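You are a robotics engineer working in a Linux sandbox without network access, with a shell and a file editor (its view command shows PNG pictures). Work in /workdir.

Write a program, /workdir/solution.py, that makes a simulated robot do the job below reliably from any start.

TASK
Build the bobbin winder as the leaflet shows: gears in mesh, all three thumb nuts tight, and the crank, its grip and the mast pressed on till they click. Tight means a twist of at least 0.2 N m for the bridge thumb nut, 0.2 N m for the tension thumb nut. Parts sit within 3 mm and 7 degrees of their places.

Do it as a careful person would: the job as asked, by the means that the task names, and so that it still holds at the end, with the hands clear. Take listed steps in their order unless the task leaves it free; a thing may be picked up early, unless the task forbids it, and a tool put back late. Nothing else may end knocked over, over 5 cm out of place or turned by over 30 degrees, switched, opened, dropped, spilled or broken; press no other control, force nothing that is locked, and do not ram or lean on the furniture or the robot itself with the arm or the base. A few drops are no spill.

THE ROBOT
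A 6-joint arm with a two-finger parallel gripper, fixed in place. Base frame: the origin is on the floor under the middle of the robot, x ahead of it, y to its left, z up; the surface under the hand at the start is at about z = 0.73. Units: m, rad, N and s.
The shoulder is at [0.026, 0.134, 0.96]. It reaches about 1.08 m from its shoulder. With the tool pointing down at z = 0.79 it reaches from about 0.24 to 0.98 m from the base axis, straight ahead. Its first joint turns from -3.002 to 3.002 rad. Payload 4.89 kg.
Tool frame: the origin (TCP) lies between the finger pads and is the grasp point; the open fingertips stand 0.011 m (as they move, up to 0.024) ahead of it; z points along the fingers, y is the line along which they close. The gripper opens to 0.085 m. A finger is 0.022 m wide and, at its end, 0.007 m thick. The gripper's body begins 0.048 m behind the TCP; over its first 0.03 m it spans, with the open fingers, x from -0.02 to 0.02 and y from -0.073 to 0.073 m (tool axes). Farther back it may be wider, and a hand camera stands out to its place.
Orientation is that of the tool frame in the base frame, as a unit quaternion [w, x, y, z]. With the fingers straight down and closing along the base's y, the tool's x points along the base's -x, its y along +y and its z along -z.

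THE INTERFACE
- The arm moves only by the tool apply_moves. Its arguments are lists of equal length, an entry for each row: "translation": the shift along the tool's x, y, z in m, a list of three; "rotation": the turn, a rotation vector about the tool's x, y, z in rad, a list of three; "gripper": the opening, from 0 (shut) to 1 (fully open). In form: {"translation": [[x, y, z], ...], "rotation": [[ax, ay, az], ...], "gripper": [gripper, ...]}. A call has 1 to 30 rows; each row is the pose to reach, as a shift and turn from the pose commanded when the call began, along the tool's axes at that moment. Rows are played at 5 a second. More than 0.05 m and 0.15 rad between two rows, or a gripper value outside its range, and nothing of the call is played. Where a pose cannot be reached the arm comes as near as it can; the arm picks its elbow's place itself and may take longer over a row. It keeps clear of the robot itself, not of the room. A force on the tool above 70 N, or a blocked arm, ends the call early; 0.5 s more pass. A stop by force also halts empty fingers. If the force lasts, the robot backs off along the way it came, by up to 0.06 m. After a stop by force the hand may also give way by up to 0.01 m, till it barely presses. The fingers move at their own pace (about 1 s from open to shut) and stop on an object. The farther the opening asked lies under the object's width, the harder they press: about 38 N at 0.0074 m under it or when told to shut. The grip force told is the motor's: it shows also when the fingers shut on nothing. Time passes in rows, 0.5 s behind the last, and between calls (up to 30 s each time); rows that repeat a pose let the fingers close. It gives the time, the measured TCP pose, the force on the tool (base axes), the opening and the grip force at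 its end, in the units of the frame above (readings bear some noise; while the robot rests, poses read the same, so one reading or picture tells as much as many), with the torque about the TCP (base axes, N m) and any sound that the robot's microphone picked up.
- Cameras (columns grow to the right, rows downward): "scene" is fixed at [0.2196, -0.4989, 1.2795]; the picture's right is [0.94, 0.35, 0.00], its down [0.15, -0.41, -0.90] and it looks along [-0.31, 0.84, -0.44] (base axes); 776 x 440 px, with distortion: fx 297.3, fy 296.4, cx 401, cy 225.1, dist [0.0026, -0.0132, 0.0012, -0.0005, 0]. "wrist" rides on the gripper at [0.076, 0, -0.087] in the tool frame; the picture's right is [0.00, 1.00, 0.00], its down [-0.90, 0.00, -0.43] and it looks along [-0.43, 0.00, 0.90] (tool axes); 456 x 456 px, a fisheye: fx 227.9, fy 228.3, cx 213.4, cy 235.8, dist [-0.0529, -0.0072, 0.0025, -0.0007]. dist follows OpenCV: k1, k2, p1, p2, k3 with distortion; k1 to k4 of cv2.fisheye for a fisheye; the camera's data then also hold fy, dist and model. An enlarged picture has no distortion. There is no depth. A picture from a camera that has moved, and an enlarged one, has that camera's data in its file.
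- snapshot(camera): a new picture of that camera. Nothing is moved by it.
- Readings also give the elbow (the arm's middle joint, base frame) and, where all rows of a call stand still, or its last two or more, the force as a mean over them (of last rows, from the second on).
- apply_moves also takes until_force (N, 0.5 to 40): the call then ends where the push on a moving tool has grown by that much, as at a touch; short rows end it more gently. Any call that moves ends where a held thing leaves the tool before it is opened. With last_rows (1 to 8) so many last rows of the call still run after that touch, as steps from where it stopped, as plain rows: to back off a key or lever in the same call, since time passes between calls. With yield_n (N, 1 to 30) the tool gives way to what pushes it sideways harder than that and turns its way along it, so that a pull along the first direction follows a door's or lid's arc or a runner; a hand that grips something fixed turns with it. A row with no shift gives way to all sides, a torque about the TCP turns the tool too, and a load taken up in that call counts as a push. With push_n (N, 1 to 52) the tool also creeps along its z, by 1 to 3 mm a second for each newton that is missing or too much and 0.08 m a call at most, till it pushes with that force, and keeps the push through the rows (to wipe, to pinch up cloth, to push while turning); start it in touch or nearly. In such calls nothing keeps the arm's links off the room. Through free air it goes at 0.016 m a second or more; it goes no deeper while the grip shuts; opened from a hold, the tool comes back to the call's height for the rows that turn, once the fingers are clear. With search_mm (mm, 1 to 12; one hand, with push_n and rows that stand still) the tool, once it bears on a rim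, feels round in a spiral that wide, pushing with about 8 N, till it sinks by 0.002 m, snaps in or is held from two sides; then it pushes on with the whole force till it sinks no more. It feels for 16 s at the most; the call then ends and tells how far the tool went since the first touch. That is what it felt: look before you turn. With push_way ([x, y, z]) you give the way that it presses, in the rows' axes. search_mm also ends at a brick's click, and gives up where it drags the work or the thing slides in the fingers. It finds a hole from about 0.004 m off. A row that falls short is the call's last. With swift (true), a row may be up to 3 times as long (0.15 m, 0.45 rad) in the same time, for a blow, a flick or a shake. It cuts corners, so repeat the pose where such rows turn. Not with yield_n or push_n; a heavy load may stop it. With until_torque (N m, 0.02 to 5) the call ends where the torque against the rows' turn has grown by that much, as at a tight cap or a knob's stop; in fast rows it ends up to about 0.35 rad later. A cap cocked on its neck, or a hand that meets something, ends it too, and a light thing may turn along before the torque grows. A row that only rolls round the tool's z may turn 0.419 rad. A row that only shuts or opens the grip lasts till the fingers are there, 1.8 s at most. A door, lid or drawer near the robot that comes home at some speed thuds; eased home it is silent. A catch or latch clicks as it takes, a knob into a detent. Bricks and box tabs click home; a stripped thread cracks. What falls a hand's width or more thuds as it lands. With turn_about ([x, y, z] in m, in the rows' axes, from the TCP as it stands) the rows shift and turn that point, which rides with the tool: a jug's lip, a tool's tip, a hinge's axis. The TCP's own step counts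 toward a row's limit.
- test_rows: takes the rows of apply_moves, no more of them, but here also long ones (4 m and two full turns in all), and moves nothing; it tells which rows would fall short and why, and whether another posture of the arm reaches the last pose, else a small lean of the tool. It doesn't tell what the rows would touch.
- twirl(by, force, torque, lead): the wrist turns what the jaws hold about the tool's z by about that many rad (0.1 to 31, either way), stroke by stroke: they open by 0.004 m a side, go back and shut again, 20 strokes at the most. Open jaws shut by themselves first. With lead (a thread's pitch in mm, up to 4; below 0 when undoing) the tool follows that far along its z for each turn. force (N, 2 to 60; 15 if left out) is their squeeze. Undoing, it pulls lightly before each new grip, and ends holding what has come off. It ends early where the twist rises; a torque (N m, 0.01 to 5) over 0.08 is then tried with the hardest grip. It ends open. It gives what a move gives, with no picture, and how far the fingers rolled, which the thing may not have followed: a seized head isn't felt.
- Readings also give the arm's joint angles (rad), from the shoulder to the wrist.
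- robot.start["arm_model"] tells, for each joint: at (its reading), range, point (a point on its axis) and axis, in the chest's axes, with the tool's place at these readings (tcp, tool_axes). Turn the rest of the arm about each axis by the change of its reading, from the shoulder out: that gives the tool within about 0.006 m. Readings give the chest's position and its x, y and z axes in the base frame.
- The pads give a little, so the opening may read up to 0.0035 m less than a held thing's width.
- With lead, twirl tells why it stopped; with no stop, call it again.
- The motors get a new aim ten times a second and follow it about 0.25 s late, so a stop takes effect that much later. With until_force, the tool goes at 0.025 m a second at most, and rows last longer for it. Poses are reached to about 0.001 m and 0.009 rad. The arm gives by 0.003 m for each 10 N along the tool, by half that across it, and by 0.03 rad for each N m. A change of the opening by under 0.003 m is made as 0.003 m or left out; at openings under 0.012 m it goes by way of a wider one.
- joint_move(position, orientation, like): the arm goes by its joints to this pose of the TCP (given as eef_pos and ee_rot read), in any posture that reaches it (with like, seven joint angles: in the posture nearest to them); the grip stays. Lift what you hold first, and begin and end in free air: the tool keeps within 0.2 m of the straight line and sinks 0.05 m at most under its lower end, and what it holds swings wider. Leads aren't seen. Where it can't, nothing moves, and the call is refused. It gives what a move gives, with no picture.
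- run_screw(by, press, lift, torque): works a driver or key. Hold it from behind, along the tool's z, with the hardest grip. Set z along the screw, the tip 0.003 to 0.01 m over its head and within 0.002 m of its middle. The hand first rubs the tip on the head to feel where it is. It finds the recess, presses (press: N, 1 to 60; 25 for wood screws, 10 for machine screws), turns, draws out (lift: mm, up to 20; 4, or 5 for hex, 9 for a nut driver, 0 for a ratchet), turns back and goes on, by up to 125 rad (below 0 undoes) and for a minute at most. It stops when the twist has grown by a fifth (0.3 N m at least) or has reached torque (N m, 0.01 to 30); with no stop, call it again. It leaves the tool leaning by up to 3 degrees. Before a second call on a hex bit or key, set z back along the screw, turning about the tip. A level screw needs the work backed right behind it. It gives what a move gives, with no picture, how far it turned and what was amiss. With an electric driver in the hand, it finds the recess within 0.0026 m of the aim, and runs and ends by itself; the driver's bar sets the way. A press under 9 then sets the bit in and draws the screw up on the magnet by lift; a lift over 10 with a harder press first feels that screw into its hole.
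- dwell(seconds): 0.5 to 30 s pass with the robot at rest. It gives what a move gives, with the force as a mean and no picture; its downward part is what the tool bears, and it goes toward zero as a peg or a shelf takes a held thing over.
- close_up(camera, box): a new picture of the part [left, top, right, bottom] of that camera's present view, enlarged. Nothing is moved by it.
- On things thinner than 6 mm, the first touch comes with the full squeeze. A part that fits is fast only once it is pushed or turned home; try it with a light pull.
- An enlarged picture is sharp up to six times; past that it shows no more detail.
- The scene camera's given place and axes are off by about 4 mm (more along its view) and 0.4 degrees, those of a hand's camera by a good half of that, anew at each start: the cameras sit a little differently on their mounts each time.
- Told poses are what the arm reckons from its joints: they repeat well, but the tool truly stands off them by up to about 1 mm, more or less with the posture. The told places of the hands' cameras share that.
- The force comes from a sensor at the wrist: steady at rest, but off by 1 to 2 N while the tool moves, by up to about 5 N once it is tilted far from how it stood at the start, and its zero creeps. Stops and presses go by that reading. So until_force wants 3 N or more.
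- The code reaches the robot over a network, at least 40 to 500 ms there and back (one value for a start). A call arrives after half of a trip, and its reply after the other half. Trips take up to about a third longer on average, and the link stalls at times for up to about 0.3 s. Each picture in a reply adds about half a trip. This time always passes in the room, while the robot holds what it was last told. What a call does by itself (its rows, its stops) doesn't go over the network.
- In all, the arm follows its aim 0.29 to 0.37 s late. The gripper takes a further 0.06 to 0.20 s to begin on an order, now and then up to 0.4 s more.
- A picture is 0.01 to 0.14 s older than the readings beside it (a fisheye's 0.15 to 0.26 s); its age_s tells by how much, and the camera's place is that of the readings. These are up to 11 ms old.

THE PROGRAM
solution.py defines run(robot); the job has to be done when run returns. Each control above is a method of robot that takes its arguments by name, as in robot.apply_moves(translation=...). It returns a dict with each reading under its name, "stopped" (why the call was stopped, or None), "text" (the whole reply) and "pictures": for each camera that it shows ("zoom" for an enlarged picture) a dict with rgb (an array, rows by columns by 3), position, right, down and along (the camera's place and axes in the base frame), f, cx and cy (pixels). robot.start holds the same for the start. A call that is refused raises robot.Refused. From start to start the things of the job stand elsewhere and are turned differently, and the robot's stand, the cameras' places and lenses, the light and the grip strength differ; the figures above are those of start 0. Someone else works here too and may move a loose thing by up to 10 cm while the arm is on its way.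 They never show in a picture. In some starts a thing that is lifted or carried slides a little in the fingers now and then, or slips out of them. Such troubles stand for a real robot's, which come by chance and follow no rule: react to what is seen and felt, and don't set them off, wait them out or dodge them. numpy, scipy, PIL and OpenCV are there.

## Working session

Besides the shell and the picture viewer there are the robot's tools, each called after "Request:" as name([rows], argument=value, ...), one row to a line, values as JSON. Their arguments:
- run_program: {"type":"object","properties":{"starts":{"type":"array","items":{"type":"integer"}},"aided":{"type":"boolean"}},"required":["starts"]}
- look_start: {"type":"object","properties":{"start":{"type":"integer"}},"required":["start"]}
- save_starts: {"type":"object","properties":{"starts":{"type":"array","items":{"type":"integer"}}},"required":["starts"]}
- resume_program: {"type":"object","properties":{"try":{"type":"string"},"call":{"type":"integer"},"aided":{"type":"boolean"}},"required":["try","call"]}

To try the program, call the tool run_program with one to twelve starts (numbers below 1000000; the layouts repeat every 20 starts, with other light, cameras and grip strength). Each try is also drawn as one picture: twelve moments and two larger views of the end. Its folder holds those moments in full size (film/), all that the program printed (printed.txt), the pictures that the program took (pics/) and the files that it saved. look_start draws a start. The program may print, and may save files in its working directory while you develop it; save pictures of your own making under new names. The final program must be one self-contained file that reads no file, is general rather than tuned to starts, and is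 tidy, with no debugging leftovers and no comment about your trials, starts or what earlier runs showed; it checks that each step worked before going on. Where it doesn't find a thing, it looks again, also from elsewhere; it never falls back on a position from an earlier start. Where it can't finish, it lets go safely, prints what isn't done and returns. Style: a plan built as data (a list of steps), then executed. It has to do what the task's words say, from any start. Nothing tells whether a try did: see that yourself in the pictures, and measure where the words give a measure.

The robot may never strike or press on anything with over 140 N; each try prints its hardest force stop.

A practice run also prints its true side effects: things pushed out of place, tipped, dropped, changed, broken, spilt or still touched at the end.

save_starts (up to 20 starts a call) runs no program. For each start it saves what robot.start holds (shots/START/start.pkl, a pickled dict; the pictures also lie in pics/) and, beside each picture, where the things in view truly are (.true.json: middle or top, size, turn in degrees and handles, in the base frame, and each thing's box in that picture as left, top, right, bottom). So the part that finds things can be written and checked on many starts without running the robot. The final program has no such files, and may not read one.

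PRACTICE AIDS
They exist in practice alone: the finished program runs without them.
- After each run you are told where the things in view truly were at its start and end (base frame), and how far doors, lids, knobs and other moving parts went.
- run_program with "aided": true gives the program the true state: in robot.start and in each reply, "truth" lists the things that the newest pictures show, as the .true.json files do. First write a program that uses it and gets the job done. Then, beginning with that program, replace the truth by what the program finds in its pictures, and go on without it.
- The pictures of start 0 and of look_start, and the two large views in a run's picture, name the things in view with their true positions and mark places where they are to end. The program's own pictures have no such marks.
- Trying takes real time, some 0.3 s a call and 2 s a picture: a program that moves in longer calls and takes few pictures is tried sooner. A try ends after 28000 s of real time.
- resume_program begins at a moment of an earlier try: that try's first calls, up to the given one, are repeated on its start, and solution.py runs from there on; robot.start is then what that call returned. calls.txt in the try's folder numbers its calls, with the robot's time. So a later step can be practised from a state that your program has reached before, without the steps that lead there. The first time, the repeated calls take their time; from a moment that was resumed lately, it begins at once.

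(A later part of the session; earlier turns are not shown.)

```bash
cd /workdir; cat dev/parts.py dev/find.py dev/bench.py
```

```text
# ----------------------------------------------------------------------------- the kit

BENCH_Z, TRAY_Z, RIM_Z, PLATE_Z = 0.730, 0.737, 0.741, 0.746

BLUE = Colour((195, 240), (0.18, 1), (0.2, 1))
RED = Colour((-40, 14), (0.1, 1), (0.1, 1))
PAPER = Colour(saturation=(0, 0.13), brightness=(0.55, 1))
TRAY_RGB = (94, 120, 163)
PALE = Colour(saturation=(0, 0.22), brightness=(0.35, 1))
STEEL = Colour(saturation=(0, 0.28))
IVORY = Colour(saturation=(0, 0.27), brightness=(0.55, 1))
BLACK = Colour(saturation=(0, 0.42), brightness=(0, 0.52))
GREEN = Colour((105, 146), (0.22, 1))
BRASS = Colour((28, 80), (0.42, 1))
GLARE = Colour(saturation=(0, 0.45), brightness=(0.66, 1))
YELLOW = Colour((40, 64), (0.36, 1), (0.45, 1))
ORANGE = Colour((5, 32), (0.62, 1), (0.4, 1))
BROWN = Colour((-10, 33), (0.12, 0.8), (0.1, 0.6))


@dataclass(frozen=True, eq=False)
class Kind:
    """What a part looks like and how it is held; its frame stands in the middle of its foot (mm)."""
    name: str
    shape: Shape
    colour: Colour
    skin: list          # lines on its surface that show the colour
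    blot: tuple         # the patch of colour seen from above: x and z of its middle, half length, half width
    size: tuple         # half length, half width and height
    hold: tuple         # x and z of the grasp, how far the fingertips pass it, and the width there
    period: float = 0   # the turn after which it looks the same; 0 if it is round
    raised: float = 0   # how far its rests lift it off a tray's floor


def thumb_nut(name, colour):
    shape = Shape([circle(13, 4), circle(12.7, 14), circle(3.15, 14), circle(3.15, 0)], turned((13, 4), (13, 13.5)),
                  turned((7, 0), (7, 5)) + turned((12.7, 13), (12.7, 14)))
    return Kind(name, shape, colour, [circle(8, 14), circle(13, 9)], (0, 14, 13, 13), (13, 13, 14), (0, 10, 4, 26))


SQUARE = Shape(rectangle(-5.25, 5.25, 5.25, 50, 0.7)
               + [segment((x, y, 40), (x, y, 50)) for x in (-5.25, 5.25) for y in (-5.25, 5.25)],
               drums=turned((9.2, 28), (9.2, 40)), blocks=[((-5.25, -5.25, 40), (5.25, 5.25, 50))])
LARGE_GEAR = Kind(
    'large gear',
    Shape(teeth(36, 10) + [circle(10.3, 10), circle(9.2, 40)], turned((10.3, 10), (10.3, 27), (9.2, 28.5), (9.2, 40)),
          turned((38, 0), (38, 10)) + turned((6.5, 40), (6.5, 50))),
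    IVORY, [circle(25, 10)], (0, 10, 36, 36), (38, 38, 50), (0, 20, 7, 20.6), np.pi / 18)
MIDDLE_GEAR = Kind(
    'middle gear',
    Shape(teeth(18, 10) + [circle(6.6, 22), circle(3.2, 22)], turned((7.5, 10), (7.5, 20.7)),
          turned((20, 0), (20, 10)) + turned((7.5, 20.7), (6.6, 22))),
    GREEN, [circle(12, 10), circle(5, 22)], (0, 10, 17, 17), (20, 20, 22), (0, 16.5, 4, 15), np.pi / 9)
SPINDLE_GEAR = Kind(
    'spindle gear',
    Shape(teeth(12, 10) + [circle(5.7, 21.5), circle(1.9, 37)],
          turned((7, 10), (7, 17)) + turned((2.7, 21.5), (2.7, 36)),
          turned((14, 0), (14, 10)) + turned((7, 17), (5.7, 19), (5.7, 21.5))),
    BRASS, [circle(8.3, 10), circle(7, 14)], (0, 10, 11, 11), (14, 14, 37), (0, 14.5, 3, 14), np.pi / 6)
SPACER = Kind(
    'spacer', Shape([circle(7.4, 14), circle(4.1, 14), circle(8, 0.5)], drums=turned((8, 0), (8, 13.5), (7.6, 14))),
    PALE, [circle(5.5, 14)], (0, 14, 8, 8), (8, 8, 14), (0, 9, 5, 16))
BRIDGE_HOLES = ((-87, 3.5), (-53, 8), (-23, 8), (31, 11.1), (87, 3.5))
BRIDGE = Kind(
    'bridge',
    Shape(rectangle(-99, 99, 17, 6, 4) + [circle(r, 6, (x, 0)) for x, r in BRIDGE_HOLES],
          blocks=[((-99, -17, 0), (99, 17, 6))]),
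    PALE, rectangle(-95, 95, 14, 6, 6), (0, 6, 99, 17), (99, 17, 6), (0, 3, 4, 34), 2 * np.pi, 8)
BLACK_NUT = thumb_nut('black thumb nut', BLACK)
BRASS_NUT = thumb_nut('brass thumb nut', Either(BRASS, GLARE))
THROW = 38
CRANK = Kind(
    'crank',
    Shape(rectangle(-11.5, 47, 11.5, 15) + rectangle(-11.5, 47, 11.5, 0, 3) + [circle(2.4, 27, (THROW, 0), 40)],
          turned((3.4, 15), (3.4, 26), centre=(THROW, 0)), blocks=[((-11.5, -11.5, 0), (47, 11.5, 15))]),
    BLACK, rectangle(-8, 28, 7, 15, 3), (17.75, 15, 29, 11.5), (29.25, 11.5, 27), (4, 9, 5, 23), 2 * np.pi)
GRIP = Kind(
    'crank grip',
    Shape([circle(8.8, 0), circle(6.7, 27.7), circle(3.7, 0)], turned((8.8, 0), (11, 16), (10.3, 23.7), (6.7, 27.7))),
    BROWN, [circle(9.7, 6), circle(11, 16), circle(8.6, 25.7), circle(4, 27.7)],
    (0, 16, 11, 11), (11, 11, 28), (0, 17, 6, 22))
FELT = Kind(
    'felt', Shape([circle(13, 0.6), circle(12.9, 3.8), circle(3.5, 4, count=12)], drums=turned((13, 0), (13, 4))),
    GREEN, [circle(8, 4)], (0, 4, 13, 13), (13, 13, 4), (0, 2.5, 3, 26), raised=8)
DISC = Kind(
    'tension disc',
    Shape([circle(14, 3.6), circle(3.5, 2, count=12)], drums=turned((14, 0), (14, 2))),
    STEEL, [circle(9, 3)], (0, 4, 14, 14), (14, 14, 4), (0, 2.5, 3, 28), raised=8)
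SPRING = Kind(
    'spring', Shape([circle(6.8, 14.3), circle(5.7, 15), circle(3.5, 15), circle(6.8, 1), circle(3.5, 0)],
                    turned((6.7, 0), (6.7, 14.3))),
    STEEL, [circle(4.6, 15), circle(6.3, 14.8)], (0, 12, 7, 7), (7, 7, 15), (0, 9, 5, 13.6))
HOLDER = Kind(
    'cone holder',
    Shape([circle(27, 0), circle(27, 4), circle(16, 4), circle(12, 32), circle(4.4, 32)],
          turned((27, 0), (27, 4), (16, 4), (12, 32))),
    YELLOW, [circle(22, 4), circle(8, 32)], (0, 4, 27, 27), (27, 27, 32), (0, 22, 6, 28))
CONE = Kind(
    'thread cone',
    Shape([circle(23.9, 5), circle(17.2, 71.5), circle(11.3, 78), circle(6.4, 78)],
          turned((23, 0), (23.9, 5), (17.2, 71.5), (11.4, 71.5), (11.4, 78))),
    ORANGE, [circle(14.5, 71.5), circle(19.4, 50), circle(21.9, 25)], (0, 45, 21, 21), (24, 24, 78), (0, 58, 8, 39))
BOBBIN = Kind(
    'bobbin', Shape([circle(10.3, 11.5), circle(3.1, 11.5), circle(10.3, 0.5), circle(3.1, 0)],
                    drums=turned((10.3, 0), (10.3, 1), (4, 1), (4, 10.5), (10.3, 10.5), (10.3, 11.5))),
    PALE, [circle(7, 11.5)], (0, 11.5, 10, 10), (10.3, 10.3, 11.5), (0, 6, 4.5, 20.5))
MAST = Kind(
    'thread mast',
    Shape([circle(8.3, 0), circle(6, 122), circle(6, 111)],
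          turned((8.3, 0), (8.3, 26)) + turned((2, 28), (2, 111)),
          turned((8.3, 26), (2, 28)) + turned((6, 111), (6, 113), (3.5, 116.5), (6, 120), (6, 122))),
    PALE, [circle(3, 122)], (0, 120, 6, 6), (8.3, 8.3, 122), (0, 116.5, 8, 12))

POSTS = {  # x, y, height, radius and the radius of the flat tip
    'right stud': (126, 0, 37, 3, 2), 'large': (70, 0, 26, 3, 1.8), 'middle': (16, 0, 20, 3, 1.8),
    'spindle': (-14, 0, 17, 3, 1.8), 'left stud': (-48, 0, 37, 3, 2), 'mast': (-54, 50, 16, 3.4, 2.3),
    'cone': (-114, 32, 28, 4.1, 2.9), 'tension': (-102, -40, 54, 3, 2)}
POST_BODIES = ([(x, y, radius, 0, radius, height - 0.5) for x, y, height, radius, _ in POSTS.values()]
               + turned((10, 0), (10, 10), centre=POSTS['tension'][:2]))
POST_MARKS = ([circle(tip, height, (x, y), 36) for x, y, height, _, tip in POSTS.values()]
              + [circle(7.7, 0.5, POSTS[name][:2]) for name in ('large', 'middle', 'spindle')])
POST_SET = Shape(POST_MARKS, drums=[(*body[:5], body[5] - 0.8) for body in POST_BODIES])
PLATE = Shape(blocks=[((-150, -67, -16), (150, 67, -0.5))])
BASE = Shape(rectangle(-150.5, 150, 67.4, -1, 3) + POST_MARKS, drums=POST_BODIES,
             blocks=[((-150, -67, -16), (150, 67, -1))])


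# ----------------------------------------------------------------------------- finding parts

@dataclass(eq=False)
class Part:
    kind: Kind
    pose: Pose
    score: float = 0.0

    @property
    def middle(self):
        return self.pose.at([self.kind.blot[0] * MM, 0, self.kind.size[2] * MM / 2])

    @property
    def radius(self):
        half_length, half_width, height = self.kind.size
        return MM * np.hypot(np.hypot(half_length, half_width * (half_length != half_width)), height / 2)

    @property
    def body(self):
        return self.kind.shape, self.pose

    def covers(self, other, eye):
        """Whether an eye sees the other part's patch of colour in line with this part."""
        spot = other.pose.at([other.kind.blot[0] * MM, 0, other.kind.blot[1] * MM])
        line = spot + np.outer(np.arange(-0.13, 0.13, 0.002), unit(eye - spot))
        return self.kind.shape.distance(self.pose.local(line)).min() < 2 * MM


def patches(mask, least=50):
    """The outlines of a mask's patches, the largest first."""
    outlines = cv2.findContours(mask.astype(np.uint8), cv2.RETR_EXTERNAL, cv2.CHAIN_APPROX_NONE)[0]
    return sorted((o for o in outlines if cv2.contourArea(o) >= least), key=cv2.contourArea, reverse=True)


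def opened(mask, size):
    return cv2.morphologyEx(mask.astype(np.uint8), cv2.MORPH_OPEN, np.ones((size, size), np.uint8))


def box_round(top, outline, z):
    """The smallest level rectangle round an outline: its frame, x along it, and its half sizes."""
    a, b, c, _ = top.place(cv2.boxPoints(cv2.minAreaRect(outline)), z)
    long, short = sorted((b - a, c - b), key=np.linalg.norm, reverse=True)
    return upright((a + c) / 2, bearing(long)), np.linalg.norm([long, short], axis=1) / 2


def blots(top, mask, half_length, half_width, z, count):
    """Where a mask has patches of this size (m): pixel, yaw and how clearly, the clearest first."""
    scale = top.lens['f'] / (top.pose.p[2] - z)
    shrink = max(1.0, scale * half_width / 6)
    small = cv2.resize(mask.astype(np.float32), None, fx=1 / shrink, fy=1 / shrink, interpolation=cv2.INTER_AREA)
    band = max(4 * MM, 0.4 * half_width)
    reach = int((np.hypot(half_length, half_width) + band) * scale / shrink) + 1
    x, y = np.meshgrid(*[np.arange(-reach, reach + 1) * shrink / scale] * 2)
    angles = [0.0] if half_length == half_width else np.arange(0, np.pi, 4 * MM / half_length)
    responses = []
    for a in angles:
        outside = np.hypot(x, y) - half_width if len(angles) == 1 else np.maximum(
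            np.abs(x * np.cos(a) + y * np.sin(a)) - half_length, np.abs(y * np.cos(a) - x * np.sin(a)) - half_width)
        inner, outer = outside <= 0, (outside > 0) & (outside <= band)
        responses.append(cv2.filter2D(small, -1, inner / inner.sum() - outer / outer.sum()))
    best, which, found = np.max(responses, 0), np.argmax(responses, 0), []
    while len(found) < count and best.max() > 0.12:
        row, column = np.unravel_index(best.argmax(), best.shape)
        found.append(((np.array([column, row]) + 0.5) * shrink - 0.5, top.pose.yaw - angles[which[row, column]],
                      float(best[row, column])))
        cv2.circle(best, (int(column), int(row)), int((half_width + band) * scale / shrink), 0.0, -1)
    return found


def side_rests(kind):
    """The ways in which a turned part lies on its side: axes, and its frame's height over the floor."""
    r0, z0, r1, z1 = kind.shape.solids[:, 2:].T
    corners = np.c_[np.r_[r0, r1, -r0, -r1], np.r_[z0, z1, z0, z1]]
    hull = cv2.convexHull(corners.astype(np.float32))[:, 0].astype(float)
    for a, b in zip(hull, np.roll(hull, -1, 0)):
        normal = unit([b[1] - a[1], 0, a[0] - b[0]])
        if normal[0] > 0.3 and abs(b[1] - a[1]) > max(5, 0.25 * kind.size[2]) * MM:
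            yield swing(normal, -EZ), normal[0] * a[0] + normal[2] * a[1]


def attitudes(kind, yaw, toppled):
    """The ways in which a part may stand, or else lean or lie: axes, and its frame's height over the floor."""
    if kind.period > np.pi:
        return [(turn(EZ * (yaw + a)), 0.0) for a in (0, np.pi)] * (not toppled)
    if not toppled:
        return [(turn(EZ * a), 0.0) for a in np.arange(4 if kind.period else 1) * kind.period / 4]
    leaning = [(turn(heading(a) * 0.45), 0.3 * kind.size[0] * MM) for a in np.arange(8) * np.pi / 4]
    steps = int(np.clip(kind.size[2], 24, 72))
    return leaning + [(turn(EZ * a) @ axes, lift) for axes, lift in side_rests(kind)
                      for a in np.arange(steps) * 2 * np.pi / steps]


def likeness(kind, pose, views, screens=()):
    """How well the pictures bear out a part at this pose, by its edges and its colour: 0 to 1."""
    points, hits = np.vstack([line[0] for line in kind.skin]), []
    for view in views:
        world = pose.at(points[~kind.shape.hides(points, pose.local(view.pose.p))])
        for shape, where in screens:
            world = world[~shape.hides(where.local(world), where.local(view.pose.p))]
        world = world[view.margin(view.pixels(world)) > 0]
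        hits += list(kind.colour.mask(view.colours(world))) if len(world) else []
    share = np.mean(hits) if hits else 0.5
    return support(kind.shape, pose, views, screens) * min(1.0, 0.25 + share)


def sightings(kind, top, floor, toppled=False, count=5, screens=()):
    """Where a top view may show a part of this kind; floor gives the height under a point, or None."""
    x, z, half_length, half_width = np.array(kind.blot) * MM
    z = min(z, half_width) if toppled else z
    found = []
    mask = kind.colour.mask(top.image) & top.standing_out(max(0.055, 5 * half_width, min(0.11, 3.5 * half_length)))
    for pixel, yaw, clarity in blots(top, mask, half_length, half_width, TRAY_Z + z, 4 * count):
        spot = top.place(pixel, TRAY_Z + z)
        level = floor(spot)
        if level is None or any(s.hides(where.local([spot]), where.local(top.pose.p))[0] for s, where in screens):
            continue
        level += kind.raised * MM * (level == TRAY_Z and not toppled)
        tries = []
        for axes, lift in attitudes(kind, yaw, toppled):
            offset = axes @ (x, 0, kind.blot[1] * MM)
            pose = Pose(top.place(pixel, level + lift + offset[2]) - offset, axes)
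            tries.append(slide_search(kind.shape, pose, top, (EX, EY), 5 * MM + 0.3 * half_width))
        fits = []
        for _, pose in sorted(tries, key=lambda t: -t[0])[:3 if toppled else 2]:
            lean = 0.1 if toppled or kind is CRANK else 0.003
            pose = refine(kind.shape, pose, [top], np.array([0.003, 0.003, lean / 100, lean, lean, 0.1]), screens,
                          reaches=(3, 1.5, 0.8, 0.5))
            odds = min(1.0, 0.45 + clarity) * (0.85 if toppled else 1)
            fits.append(Part(kind, pose, odds * likeness(kind, pose, [top], screens)))
        found += sorted((part for part in fits if floor(part.middle)), key=lambda part: -part.score)[:1]
        if len(found) == count:
            break
    return sorted(found, key=lambda part: -part.score)


# ----------------------------------------------------------------------------- the bench

class Trouble(Exception):
    """A step did not work."""


SURE, LIKELY = 0.45, 0.15       # likeness of a part that needs no second guess, and of one worth a closer look
LEAFLET_LEAN = 0.55
BASKET_HEIGHT = 90
BENCH_TOP = Shape(blocks=[((-5, -1000, -60), (700, 1000, 0))])
FAR = 0.03


def white_balance(top):
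    """Gains that give the trays their usual blue."""
    trays = opened(BLUE.mask(top.image), 7) > 0
    return np.array(TRAY_RGB) / np.median(top.image[trays], 0) if trays.any() else np.ones(3)


class Tray:
    def __init__(self, top, outline):
        self.pose, self.half = box_round(top, outline, TRAY_Z)
        (x, y), rim, low, high = self.half / MM, 6, (BENCH_Z - TRAY_Z) / MM, (RIM_Z - TRAY_Z) / MM
        blocks = []
        for side in (-1, 1):
            (x0, x1), (y0, y1) = sorted((side * x, side * (x + rim))), sorted((side * y, side * (y + rim)))
            blocks += [((x0, -y - rim, low), (x1, y + rim, high)), ((-x, y0, low), (x, y1, high))]
        self.bodies = [(Shape(blocks=some), self.pose) for some in (blocks, [((-x, -y, low), (x, y, 0))])]

    def holds(self, point):
        return (np.abs(self.pose.local(point)[:2]) < self.half).all()


class Bench:
    """What stands where. Its frame lies between the trays, with x towards the leaflet."""

    def __init__(self, top):
        trays = [Tray(top, outline) for outline in patches(opened(BLUE.mask(top.image), 3))[:2]]
        if len(trays) < 2 or min(tray.half.min() for tray in trays) < 0.08:
            raise Trouble('the two trays are not in sight')
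        self.trays = sorted(trays, key=lambda tray: bearing(tray.pose.p))
        right, left = (tray.pose.p for tray in self.trays)
        self.frame = upright((right + left) / 2 * (1, 1, 0) + BENCH_Z * EZ, bearing(left - right) - np.pi / 2)
        self.spread = np.linalg.norm(left - right) / 2
        self.front = self.find_front(top)
        self.base = self.find_plate(top)
        self.furniture = self.find_leaflet(top) + self.find_basket(top)
        self.loose, self.refuted, self.rests, self.mounted = [], [], [], {}

    def zone(self, top, low, high):
        rows, columns = np.indices(top.image.shape[:2])
        places = self.frame.local(top.place(np.dstack([columns, rows]), BENCH_Z))[..., :2]
        return ((places > low) & (places < high)).all(-1)

    def find_front(self, top):
        """A frame on the bench's front edge, with x across the bench."""
        edge = Shape([segment((0, -600, 0), (0, 600, 0), 8)])
        guesses = [self.frame @ upright((-0.21, 0, 0), yaw) for yaw in np.arange(-0.08, 0.08, 0.005)]
        return max((slide_search(edge, guess, top, [guess.R[:, 0]], 0.04) for guess in guesses), key=lambda t: t[0])[1]

    def find_plate(self, top):
        """The base's rough pose; which end is which is left open."""
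        mask = RED.mask(top.image) & self.zone(top, (-0.3, -self.spread), (0.3, self.spread))
        blot = blots(top, mask, 0.15, 0.068, PLATE_Z, 1)
        if not blot:
            raise Trouble('the winder base is not in sight')
        return upright(top.place(blot[0][0], PLATE_Z), blot[0][1])

    def find_leaflet(self, top):
        mask = PAPER.mask(top.image) & self.zone(top, (0.1, -self.spread - 0.1), (0.5, self.spread))
        for outline in patches(opened(mask, 3), 1000)[:1]:
            corners = self.frame.local(top.place(cv2.convexHull(outline)[:, 0], BENCH_Z))
            sides = [(a, b) for a, b in zip(corners, np.roll(corners, 1, 0))]
            front = min((s for s in sides if abs(s[0][1] - s[1][1]) > 0.08), key=lambda s: s[0][0] + s[1][0])
            yaw = wrap(bearing(front[1] - front[0]) + np.pi / 2, np.pi)
            along = upright(front[0], yaw).local(corners)
            ends = along[along[:, 0] < 0.02, 1]
            foot = self.frame @ upright(front[0], yaw) @ Pose((0, (ends.min() + ends.max()) / 2, 0))
            width = max(200, np.ptp(ends) / 2 / MM)
            return [(Shape(blocks=[((-3, -width, -20), (100, width, 325))]),
                     foot @ Pose(R=turn(EY * LEAFLET_LEAN)))]
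        return []

    def find_basket(self, top):
        beside = self.spread + 0.1
        mask = RED.mask(top.image) & ~self.zone(top, (-9, -beside), (9, beside)) & self.zone(top, (-0.2, -9), (9, 9))
        for outline in patches(opened(mask, 5), 1000)[:1]:
            middle = self.frame.local(top.place(outline[:, 0], BENCH_Z + 0.03)) / MM
            low, high = np.percentile(middle, (3, 97), axis=0)[:, :2]
            return [(Shape(blocks=[((*(low - 20), 0), (*(high + 20), BASKET_HEIGHT))]), self.frame)]
        return []

    def floor(self, point):
        """The height of what a loose part would lie on at this point; None where none can lie."""
        x, y, _ = self.front.local(point)
        if not (0.006 < x < 0.6 and abs(y) < self.spread + 0.3):
            return None
        if any(shape.hides(where.local([point]), where.local(point + EZ))[0] for shape, where in self.furniture):
            return None
        if (np.abs(self.base.local(point)[:2]) < (0.15, 0.068)).all():
            return PLATE_Z
        return TRAY_Z if any(tray.holds(point) for tray in self.trays) else BENCH_Z

    def assembly(self, without=None):
        return [(PLATE, self.base), (POST_SET, self.base)] + [
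            (part.kind.shape, self.base @ part.pose) for part in self.mounted.values() if part is not without]

    def bodies(self, without=None):
        return ([(BENCH_TOP, self.front)] + self.furniture + self.trays[0].bodies + self.trays[1].bodies + self.rests
                + self.assembly(without) + [part.body for part in self.loose if part is not without])

    def clearances(self, cloud, without=None):
        """How far a cloud of balls (x, y, z, radius) keeps from each thing; FAR at the most."""
        gaps = []
        for shape, pose in self.bodies(without):
            local, (low, high) = pose.local(cloud[:, :3]), shape.bounds
            near = (np.maximum(low - local, local - high).max(1) < cloud[:, 3] + FAR)
            gaps.append((shape.distance(local[near]) - cloud[near, 3]).min(initial=FAR))
        return np.array(gaps)

    def take_stock(self, tops, wanted):
        """Adds the likeliest sightings of the wanted kinds (a list) to the loose parts."""
        known, seen, added = list(self.loose), [], []
        screens = self.assembly() + self.furniture + [part.body for part in known]
        kinds = list(dict.fromkeys(wanted))
        for toppled in (False, True):
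            seen += [(part, top.pose.p) for kind in kinds for top in tops
                     for part in sightings(kind, top, self.floor, toppled, screens=screens)]
            left, added = list(wanted), []
            for part, eye in sorted(seen, key=lambda s: -s[0].score * s[0].radius ** 0.3):
                if (part.kind in left and part.score > LIKELY
                        and not any(part.covers(other, eye) or other.covers(part, eye) for other in known + added)
                        and not any(part.kind is other.kind and part.covers(other, eye) for other in self.refuted)):
                    left.remove(part.kind)
                    added.append(part)
            kinds = list(dict.fromkeys(left + [part.kind for part in added if part.score < SURE]))
            screens = screens + [part.body for part in added if part.kind not in kinds]
        self.loose = known + added

    def review(self, top):
        """Forgets the loose parts that a top view shows to be gone."""
        for part in list(self.loose):
            screens = self.assembly() + self.furniture + [other.body for other in self.loose if other is not part]
            hull = part.pose.at(part.kind.shape.hull)
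            hidden = np.any([shape.hides(where.local(hull), where.local(top.pose.p)) for shape, where in screens], 0)
            if top.margin(top.pixels(hull)).min() > 3 and hidden.mean() < 0.2:
                pose = slide_search(part.kind.shape, part.pose, top, (EX, EY), 0.003)[1]
                if likeness(part.kind, pose, [top], screens) < LIKELY:
                    self.loose.remove(part)
```

```bash
cd /workdir; cat dev/arm.py dev/debug.py dev/build.sh dev/lg.sh
```

```text
# ----------------------------------------------------------------------------- the arm

STRAIGHT_DOWN = np.diag([-1.0, 1.0, -1.0])
CAMERA_MOUNT = Pose([0.076, 0, -0.0875], turn(EY * np.radians(-25.5)) @ np.array([[0, -1, 0], [1, 0, 0], [0, 0, 1.0]]))
SHOULDER = np.array([0.06, 0.0, 0.96])
SIDE_OFFSET, HAND_LENGTH, WRIST_LINK = 0.134, 0.242, 0.1
MAX_STRETCH, MAX_ROLL = 0.795, 2.9
FULL_GAP = 0.085
ROW_SHIFT, ROW_TURN, ROWS = 0.045, 0.135, 30


def hand_axes(yaw, pitch=0.0):
    """Tool axes: fingers down and the camera behind them as seen along yaw; pitch points them back."""
    return turn(EZ * yaw) @ STRAIGHT_DOWN @ turn(EY * pitch)


def tip_reach(gap):
    """How far the fingertips stand ahead of the TCP."""
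    link = 57.15 * MM
    return 0.024 - 0.92 * (link - np.sqrt(link ** 2 - (gap / 2 - 4.9 * MM) ** 2))


def balls(low, high, radius):
    """Balls (x, y, z, radius) that fill a box; sizes in mm, result in m."""
    lines = [np.linspace(a + radius, b - radius, int(np.ceil((b - a - 2 * radius) / (1.6 * radius))) + 1)
             for a, b in zip(low, high)]
    return np.stack(np.meshgrid(*lines, [radius]), -1).reshape(-1, 4) * MM


FINGER = np.vstack([balls((-11.5, 0, -8), (11.5, 9, 0.3), 2), balls((-12, 0, -21), (12, 14, -6), 4),
                    balls((-13, 0, -44), (13, 22, -17), 7), balls((-21, -4, -78), (21, 44, -40), 12)])
HAND = np.vstack([balls((-24, -76, -84), (24, 76, -46), 16), balls((-44, -66, -130), (44, 66, -74), 26),
                  balls((24, -28, -130), (104, 28, -62), 24), balls((-50, -50, -240), (50, 50, -105), 50)])


def hand_balls(gap):
    finger = FINGER + (0, gap / 2, tip_reach(gap), 0)
    return np.vstack([finger, finger * (1, -1, 1, 1), HAND])


def finger_screen(gap):
    """The fingers as things that hide what lies behind them."""
    inner, tip = gap / 2 / MM - 0.7, tip_reach(gap) / MM + 1
    return Shape(blocks=[((-12, min(s * inner, s * (inner + thick)), -60), (12, max(s * inner, s * (inner + thick)), end))
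                         for s in (-1, 1) for thick, end in ((10, tip), (15, tip - 7), (24, tip - 20))])


class Posture:
    """How the wrist stands when the tool is at p and points along axis."""

    def __init__(self, p, axis):
        self.p, self.axis = p, axis
        self.wrist = p - HAND_LENGTH * axis
        off = self.wrist - SHOULDER
        self.radius = np.hypot(*off[:2])
        across = heading(bearing(off) + np.arccos(min(1.0, SIDE_OFFSET / self.radius)))
        self.link = unit(np.cross(axis, across))
        self.knuckle = self.wrist - WRIST_LINK * self.link
        self.forearm = self.knuckle - SIDE_OFFSET * across

    def roll(self, tool):
        return float(np.arctan2(tool.R[:, 1] @ -self.link, tool.R[:, 0] @ -self.link))

    def tool(self, roll):
        x = -np.cos(roll) * self.link - np.sin(roll) * np.cross(self.link, self.axis)
        return Pose(self.p, np.column_stack([x, np.cross(self.axis, x), self.axis]))

    @property
    def balls(self):
        return np.c_[[self.wrist, self.knuckle, self.forearm], [0.075] * 3]


def wrist_roll(tool):
    return Posture(tool.p, tool.axis).roll(tool)


def reachable(tool):
    posture = Posture(tool.p, tool.axis)
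    return (np.linalg.norm(posture.forearm - SHOULDER) < MAX_STRETCH and posture.radius > 0.23
            and abs(posture.roll(tool)) < MAX_ROLL)


def between(start, goal, shares):
    """Poses on the straight way from start to goal; the wrist rolls the way that its joint allows."""
    roll, lean = wrist_roll(start), turn_vector(swing(start.axis, goal.axis))
    return [Posture(start.p + s * (goal.p - start.p), turn(s * lean) @ start.axis).tool(
        roll + s * (wrist_roll(goal) - roll)) for s in shares]


def eased(start, goal):
    """Rows from start to goal that speed up and slow down."""
    marks = between(start, goal, np.linspace(0, 1, 9))
    turning = 8 * max(np.linalg.norm(turn_vector(a.R.T @ b.R)) for a, b in zip(marks, marks[1:]))
    length = max(np.linalg.norm(goal.p - start.p) / ROW_SHIFT, turning / ROW_TURN)
    pace = np.zeros(0)
    while pace.sum() < length - 0.003:
        ranks = np.arange(len(pace) + 1)
        pace = np.minimum(0.35 * (np.minimum(ranks, ranks[::-1]) + 1), 1.0)
    return between(start, goal, np.cumsum(pace) / max(pace.sum(), 1e-9))


class Arm:
    """Moves in the base frame, and pictures from the hand camera."""

    def __init__(self, robot):
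        self.robot = robot
        self.take(robot.start)
        self.lens = {k: v for k, v in robot.start['pictures']['wrist'].items() if k != 'rgb'}
        self.frame_size = np.array(robot.start['pictures']['wrist']['rgb'].shape[1::-1])
        self.mount_error = Pose()
        self.balance = np.ones(3)
        self.gap_order = FULL_GAP

    def take(self, reply):
        w, x, y, z = reply['ee_rot']
        self.pose = Pose(reply['eef_pos'], Rotation.from_quat([x, y, z, w]).as_matrix())
        self.gap = reply['finger_gap']
        self.reply = reply

    @property
    def camera(self):
        return self.pose @ CAMERA_MOUNT @ self.mount_error

    def play(self, poses, gap=None, **options):
        """Plays rows given as poses in the base frame; tells why they were stopped, if they were."""
        self.gap_order = self.gap_order if gap is None else float(np.clip(gap, 0, FULL_GAP))
        origin = self.pose
        for i in range(0, len(poses), ROWS):
            steps = [origin.inverse() @ pose for pose in poses[i:i + ROWS]]
            self.take(self.robot.apply_moves(
                translation=[s.p.tolist() for s in steps], rotation=[turn_vector(s.R).tolist() for s in steps],
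                gripper=[self.gap_order / FULL_GAP] * len(steps), **options))
            if self.reply['stopped']:
                return self.reply['stopped']
            origin = poses[i + len(steps) - 1]
        return None

    def move(self, *goals, gap=None, rest=2):
        """Goes through free air."""
        stops = [self.pose, *goals]
        rows = [row for a, b in zip(stops, stops[1:]) for row in eased(a, b)]
        stopped = self.play(rows + [stops[-1]] * rest, gap)
        if stopped:
            raise Trouble(f'the arm was stopped on its way: {stopped}')

    def feel(self, start, way, pace, force, **options):
        """Goes straight from a pose nearby, at this pace (m a row); tells whether it touched something."""
        count = int(np.ceil(np.linalg.norm(way) / pace))
        rows = [start.shifted(way * i / count) for i in range(count + 1)]
        return self.play(rows, until_force=force, **options) is not None

    def grip(self, gap):
        self.play([self.pose] * 2, gap)

    def picture(self, box):
        """An enlarged picture; its camera's place tells the tool's pose more finely than the readings do."""
        picture = self.robot.close_up(camera='wrist', box=[float(v) for v in box])['pictures']['zoom']
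        self.pose = told_pose(picture) @ CAMERA_MOUNT.inverse()
        return View(picture, told_pose(picture) @ self.mount_error, self.balance)

    def look(self, centre, radius):
        """An enlarged picture of the ball round a point."""
        middle = self.camera.local(centre)
        across = unit(np.cross(middle, EY))
        ring = [middle + radius * (np.cos(a) * across + np.sin(a) * unit(np.cross(middle, across)))
                for a in np.arange(8) * np.pi / 4]
        pixels = to_pixels(self.lens, np.array(ring))
        return self.picture((*np.clip(pixels.min(0), 0, self.frame_size - 20),
                             *np.clip(pixels.max(0), 20, self.frame_size)))

    def scan(self, centre, half, count):
        """A top view of the level square round a point, from count by count enlarged pictures."""
        yaw = bearing(-self.pose.R[:, 0])
        tile = np.array([(x, y, 0) for x in (-1.06, 0, 1.06) for y in (-1.06, 0, 1.06)]) * half / count
        ticks = ((np.arange(count) * 2 + 1) / count - 1) * half
        views = []
        for x in ticks:
            for y in ticks:
                pixels = to_pixels(self.lens, self.camera.local(upright(centre, yaw).at(tile + (x, y, 0))))
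                views.append(self.picture((*np.clip(pixels.min(0), 0, self.frame_size - 20),
                                           *np.clip(pixels.max(0), 20, self.frame_size))))
        return TopView(views, centre, half, half / count / (228 if count == 1 else 150), yaw)


# ============================================================================= development aids (not in the final program)
import os, sys, traceback, time, pickle
np.set_printoptions(precision=2, suppress=True, linewidth=200)
_S = dict(n=0, tag='survey', truth=[], b=None)
def log(*a):
    _S['f'].write(' '.join(str(x) for x in a) + '\n'); _S['f'].flush()
def _p(pose): return f'{pose.p/MM} yaw {np.degrees(pose.yaw):.1f} tilt {np.degrees(pose.tilt):.1f}'
def _overlay(name, view, bodies, screens=()):
    im = cv2.resize(view.image.clip(0, 255).astype('u1'), None, fx=1, fy=1)
    for shape, pose in bodies:
        for q in Trace(view, shape, pose, screens).pixels: im[int(q[1] + .5), int(q[0] + .5)] = (255, 0, 255)
    _S['n'] += 1
    fn = f"o{_S['n']:03d}_{_S['tag'].replace(' ', '_')}_{name}.png"
    cv2.imwrite(fn, im[..., ::-1]); return fn[:4]
def _name(shape):
    for n, v in globals().items():
        if n.isupper() and (v is shape or getattr(v, 'shape', None) is shape): return n
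    return shape.blocks / MM
_refine = refine
def refine(shape, pose, views, slack, screens=(), *a, **k):
    out = _refine(shape, pose, views, slack, screens, *a, **k)
    who = sys._getframe(1).f_code.co_name
    if who not in ('sightings', 'calibrate', 'find_base'):
        fns = [_overlay(who, v, [(shape, out)], screens) for v in views]
        ax = k.get('axes', np.eye(3))
        with open('fits.pkl', 'ab') as f:
            pickle.dump(dict(who=who, tag=_S['tag'], fn=fns[0], shape=_name(shape), start=(pose.p, pose.R), out=(out.p, out.R), axes=ax, slack=slack,
                             views=[(v.image.clip(0, 255).round().astype('u1'), v.lens, v.pose.p, v.pose.R) for v in views],
                             screens=[(_name(sh), w.p, w.R) for sh, w in screens]), f)
        log(f'  {who} {fns[0]} d', (out.p - pose.p) @ ax / MM, 'rot', np.degrees(turn_vector(out.R @ pose.R.T) @ ax),
            'sup', [round(support(shape, out, [v], screens), 2) for v in views], f'z {out.p[2]/MM:.1f}')
    return out
def _wrap(cls, name, after=None, before=None):
    f = getattr(cls, name)
    def g(self, *a, **k):
        if before: before(self, *a, **k)
        r = f(self, *a, **k)
        if after: after(self, r, *a, **k)
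        return r
    setattr(cls, name, g)
def _tag(self, step, *a): _S['tag'] = step.name; log(f'== {step.name} t={self.arm.reply["clock"]} real {time.time()-_S["t0"]:.0f}')
_wrap(Builder, 'mount', before=_tag)
_wrap(Builder, 'calibrate', lambda s, r: log('mount', s.arm.mount_error.p / MM, turn_vector(s.arm.mount_error.R) * 1e3, 'base', _p(s.bench.base)))
_wrap(Builder, 'find_base', lambda s, r: log('rough base', _p(s.bench.base)))
_wrap(Builder, 'left', lambda s, r, home: log(f'  left {r/MM:.2f} side', (s.arm.pose.p - home.p)[:2] / MM))
_wrap(Builder, 'choose_grasp', lambda s, g, part, step: log(f'  grasp {_p(part.pose)} sc {part.score:.2f} cost {g.cost:.2f} gap {g.gap/MM:.0f} pitch {180-np.degrees(g.hold.tilt):.0f} roll {wrist_roll(part.pose @ g.hold.inverse()):.2f}', g.hold.p / MM))
_wrap(Builder, 'set_down', before=lambda s, *a: log('  set down'))
def _stock(b, r, tops, wanted):
    for t in tops: _overlay('stock', t, [p.body for p in b.loose])
    log('stock', '; '.join(f'{p.kind.name} {p.score:.2f}' + (f'^{np.degrees(p.pose.tilt):.0f}' if p.pose.tilt > 0.1 else '') for p in b.loose), f'[{len(b.loose)}]')
_wrap(Bench, 'take_stock', _stock)
class _Spy:
    def __init__(s, robot): s.r = robot; s.start = robot.start; s.Refused = robot.Refused; s.n = 0
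    def __getattr__(s, name):
        def call(**k):
            r = getattr(s.r, name)(**k); s.n += 1
            if name not in ('close_up', 'snapshot'):
                extra = [l for l in r['text'].split('\n') if l.split(':')[0] not in ('clock', 'eef_pos', 'ee_rot', 'ft_force', 'ft_torque', 'finger_gap', 'grasp_force', 'joint angles', 'elbow', 'chest position', 'chest axes', 'mean force') and l.strip() and 'joints allow' not in l and not l.startswith('stopped in row')]
                opts = {a: b for a, b in k.items() if a not in ('translation', 'rotation', 'gripper')}
                still = 'translation' in k and np.abs(k['translation']).max() < 1e-4
                if extra or (opts and opts != {'until_force': 6}) or r['stopped'] or still or np.abs(r['ft_force']).max() > 4:
                    log(f'    #{s.n}', name.replace('apply_moves', ''), ' '.join(f'{a}={b}' for a, b in opts.items()), f"t {r['clock']} z {r['eef_pos'][2]/MM:.1f} gap {r['finger_gap']/MM:.1f} gf {r['grasp_force']} F", np.array(r['ft_force']), 'Tz', r['ft_torque'][2], 'STOP:' if r['stopped'] else '', (r['stopped'] or '').replace('the force on the tool changed by as much as was asked', 'touch').split('; the commanded')[0], '|'.join(extra))
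            return r
        return call
_run = run
def run(robot):
    _S['f'] = open('log.txt', 'w'); _S['t0'] = time.time()
    try:
        _run(_Spy(robot))
    except Exception:
        log(traceback.format_exc()); print(traceback.format_exc()[-120:])
    log('end', f'real {time.time()-_S["t0"]:.0f}')
#!/bin/bash
# dev/build.sh [extra files] -> solution.py
cd /workdir/dev; cat vision.py parts.py find.py bench.py arm.py build.py "$@" > ../solution.py; python3 -m pyflakes ../solution.py 2>/dev/null | grep -v "imported but\|redefinition"; python3 -c "import runpy; runpy.run_path('/workdir/solution.py')"
#!/bin/bash
# dev/lg.sh run [from-regex] : compact log
grep -v "^    [A-Za-z~^]\|^  File" /workdir/runs/$1*/log.txt | sed -n "/${2:-.}/,\$p" | sed 's/  */ /g; s/\[ /[/g; s/ \]/]/g' | cut -c1-${3:-210}
```

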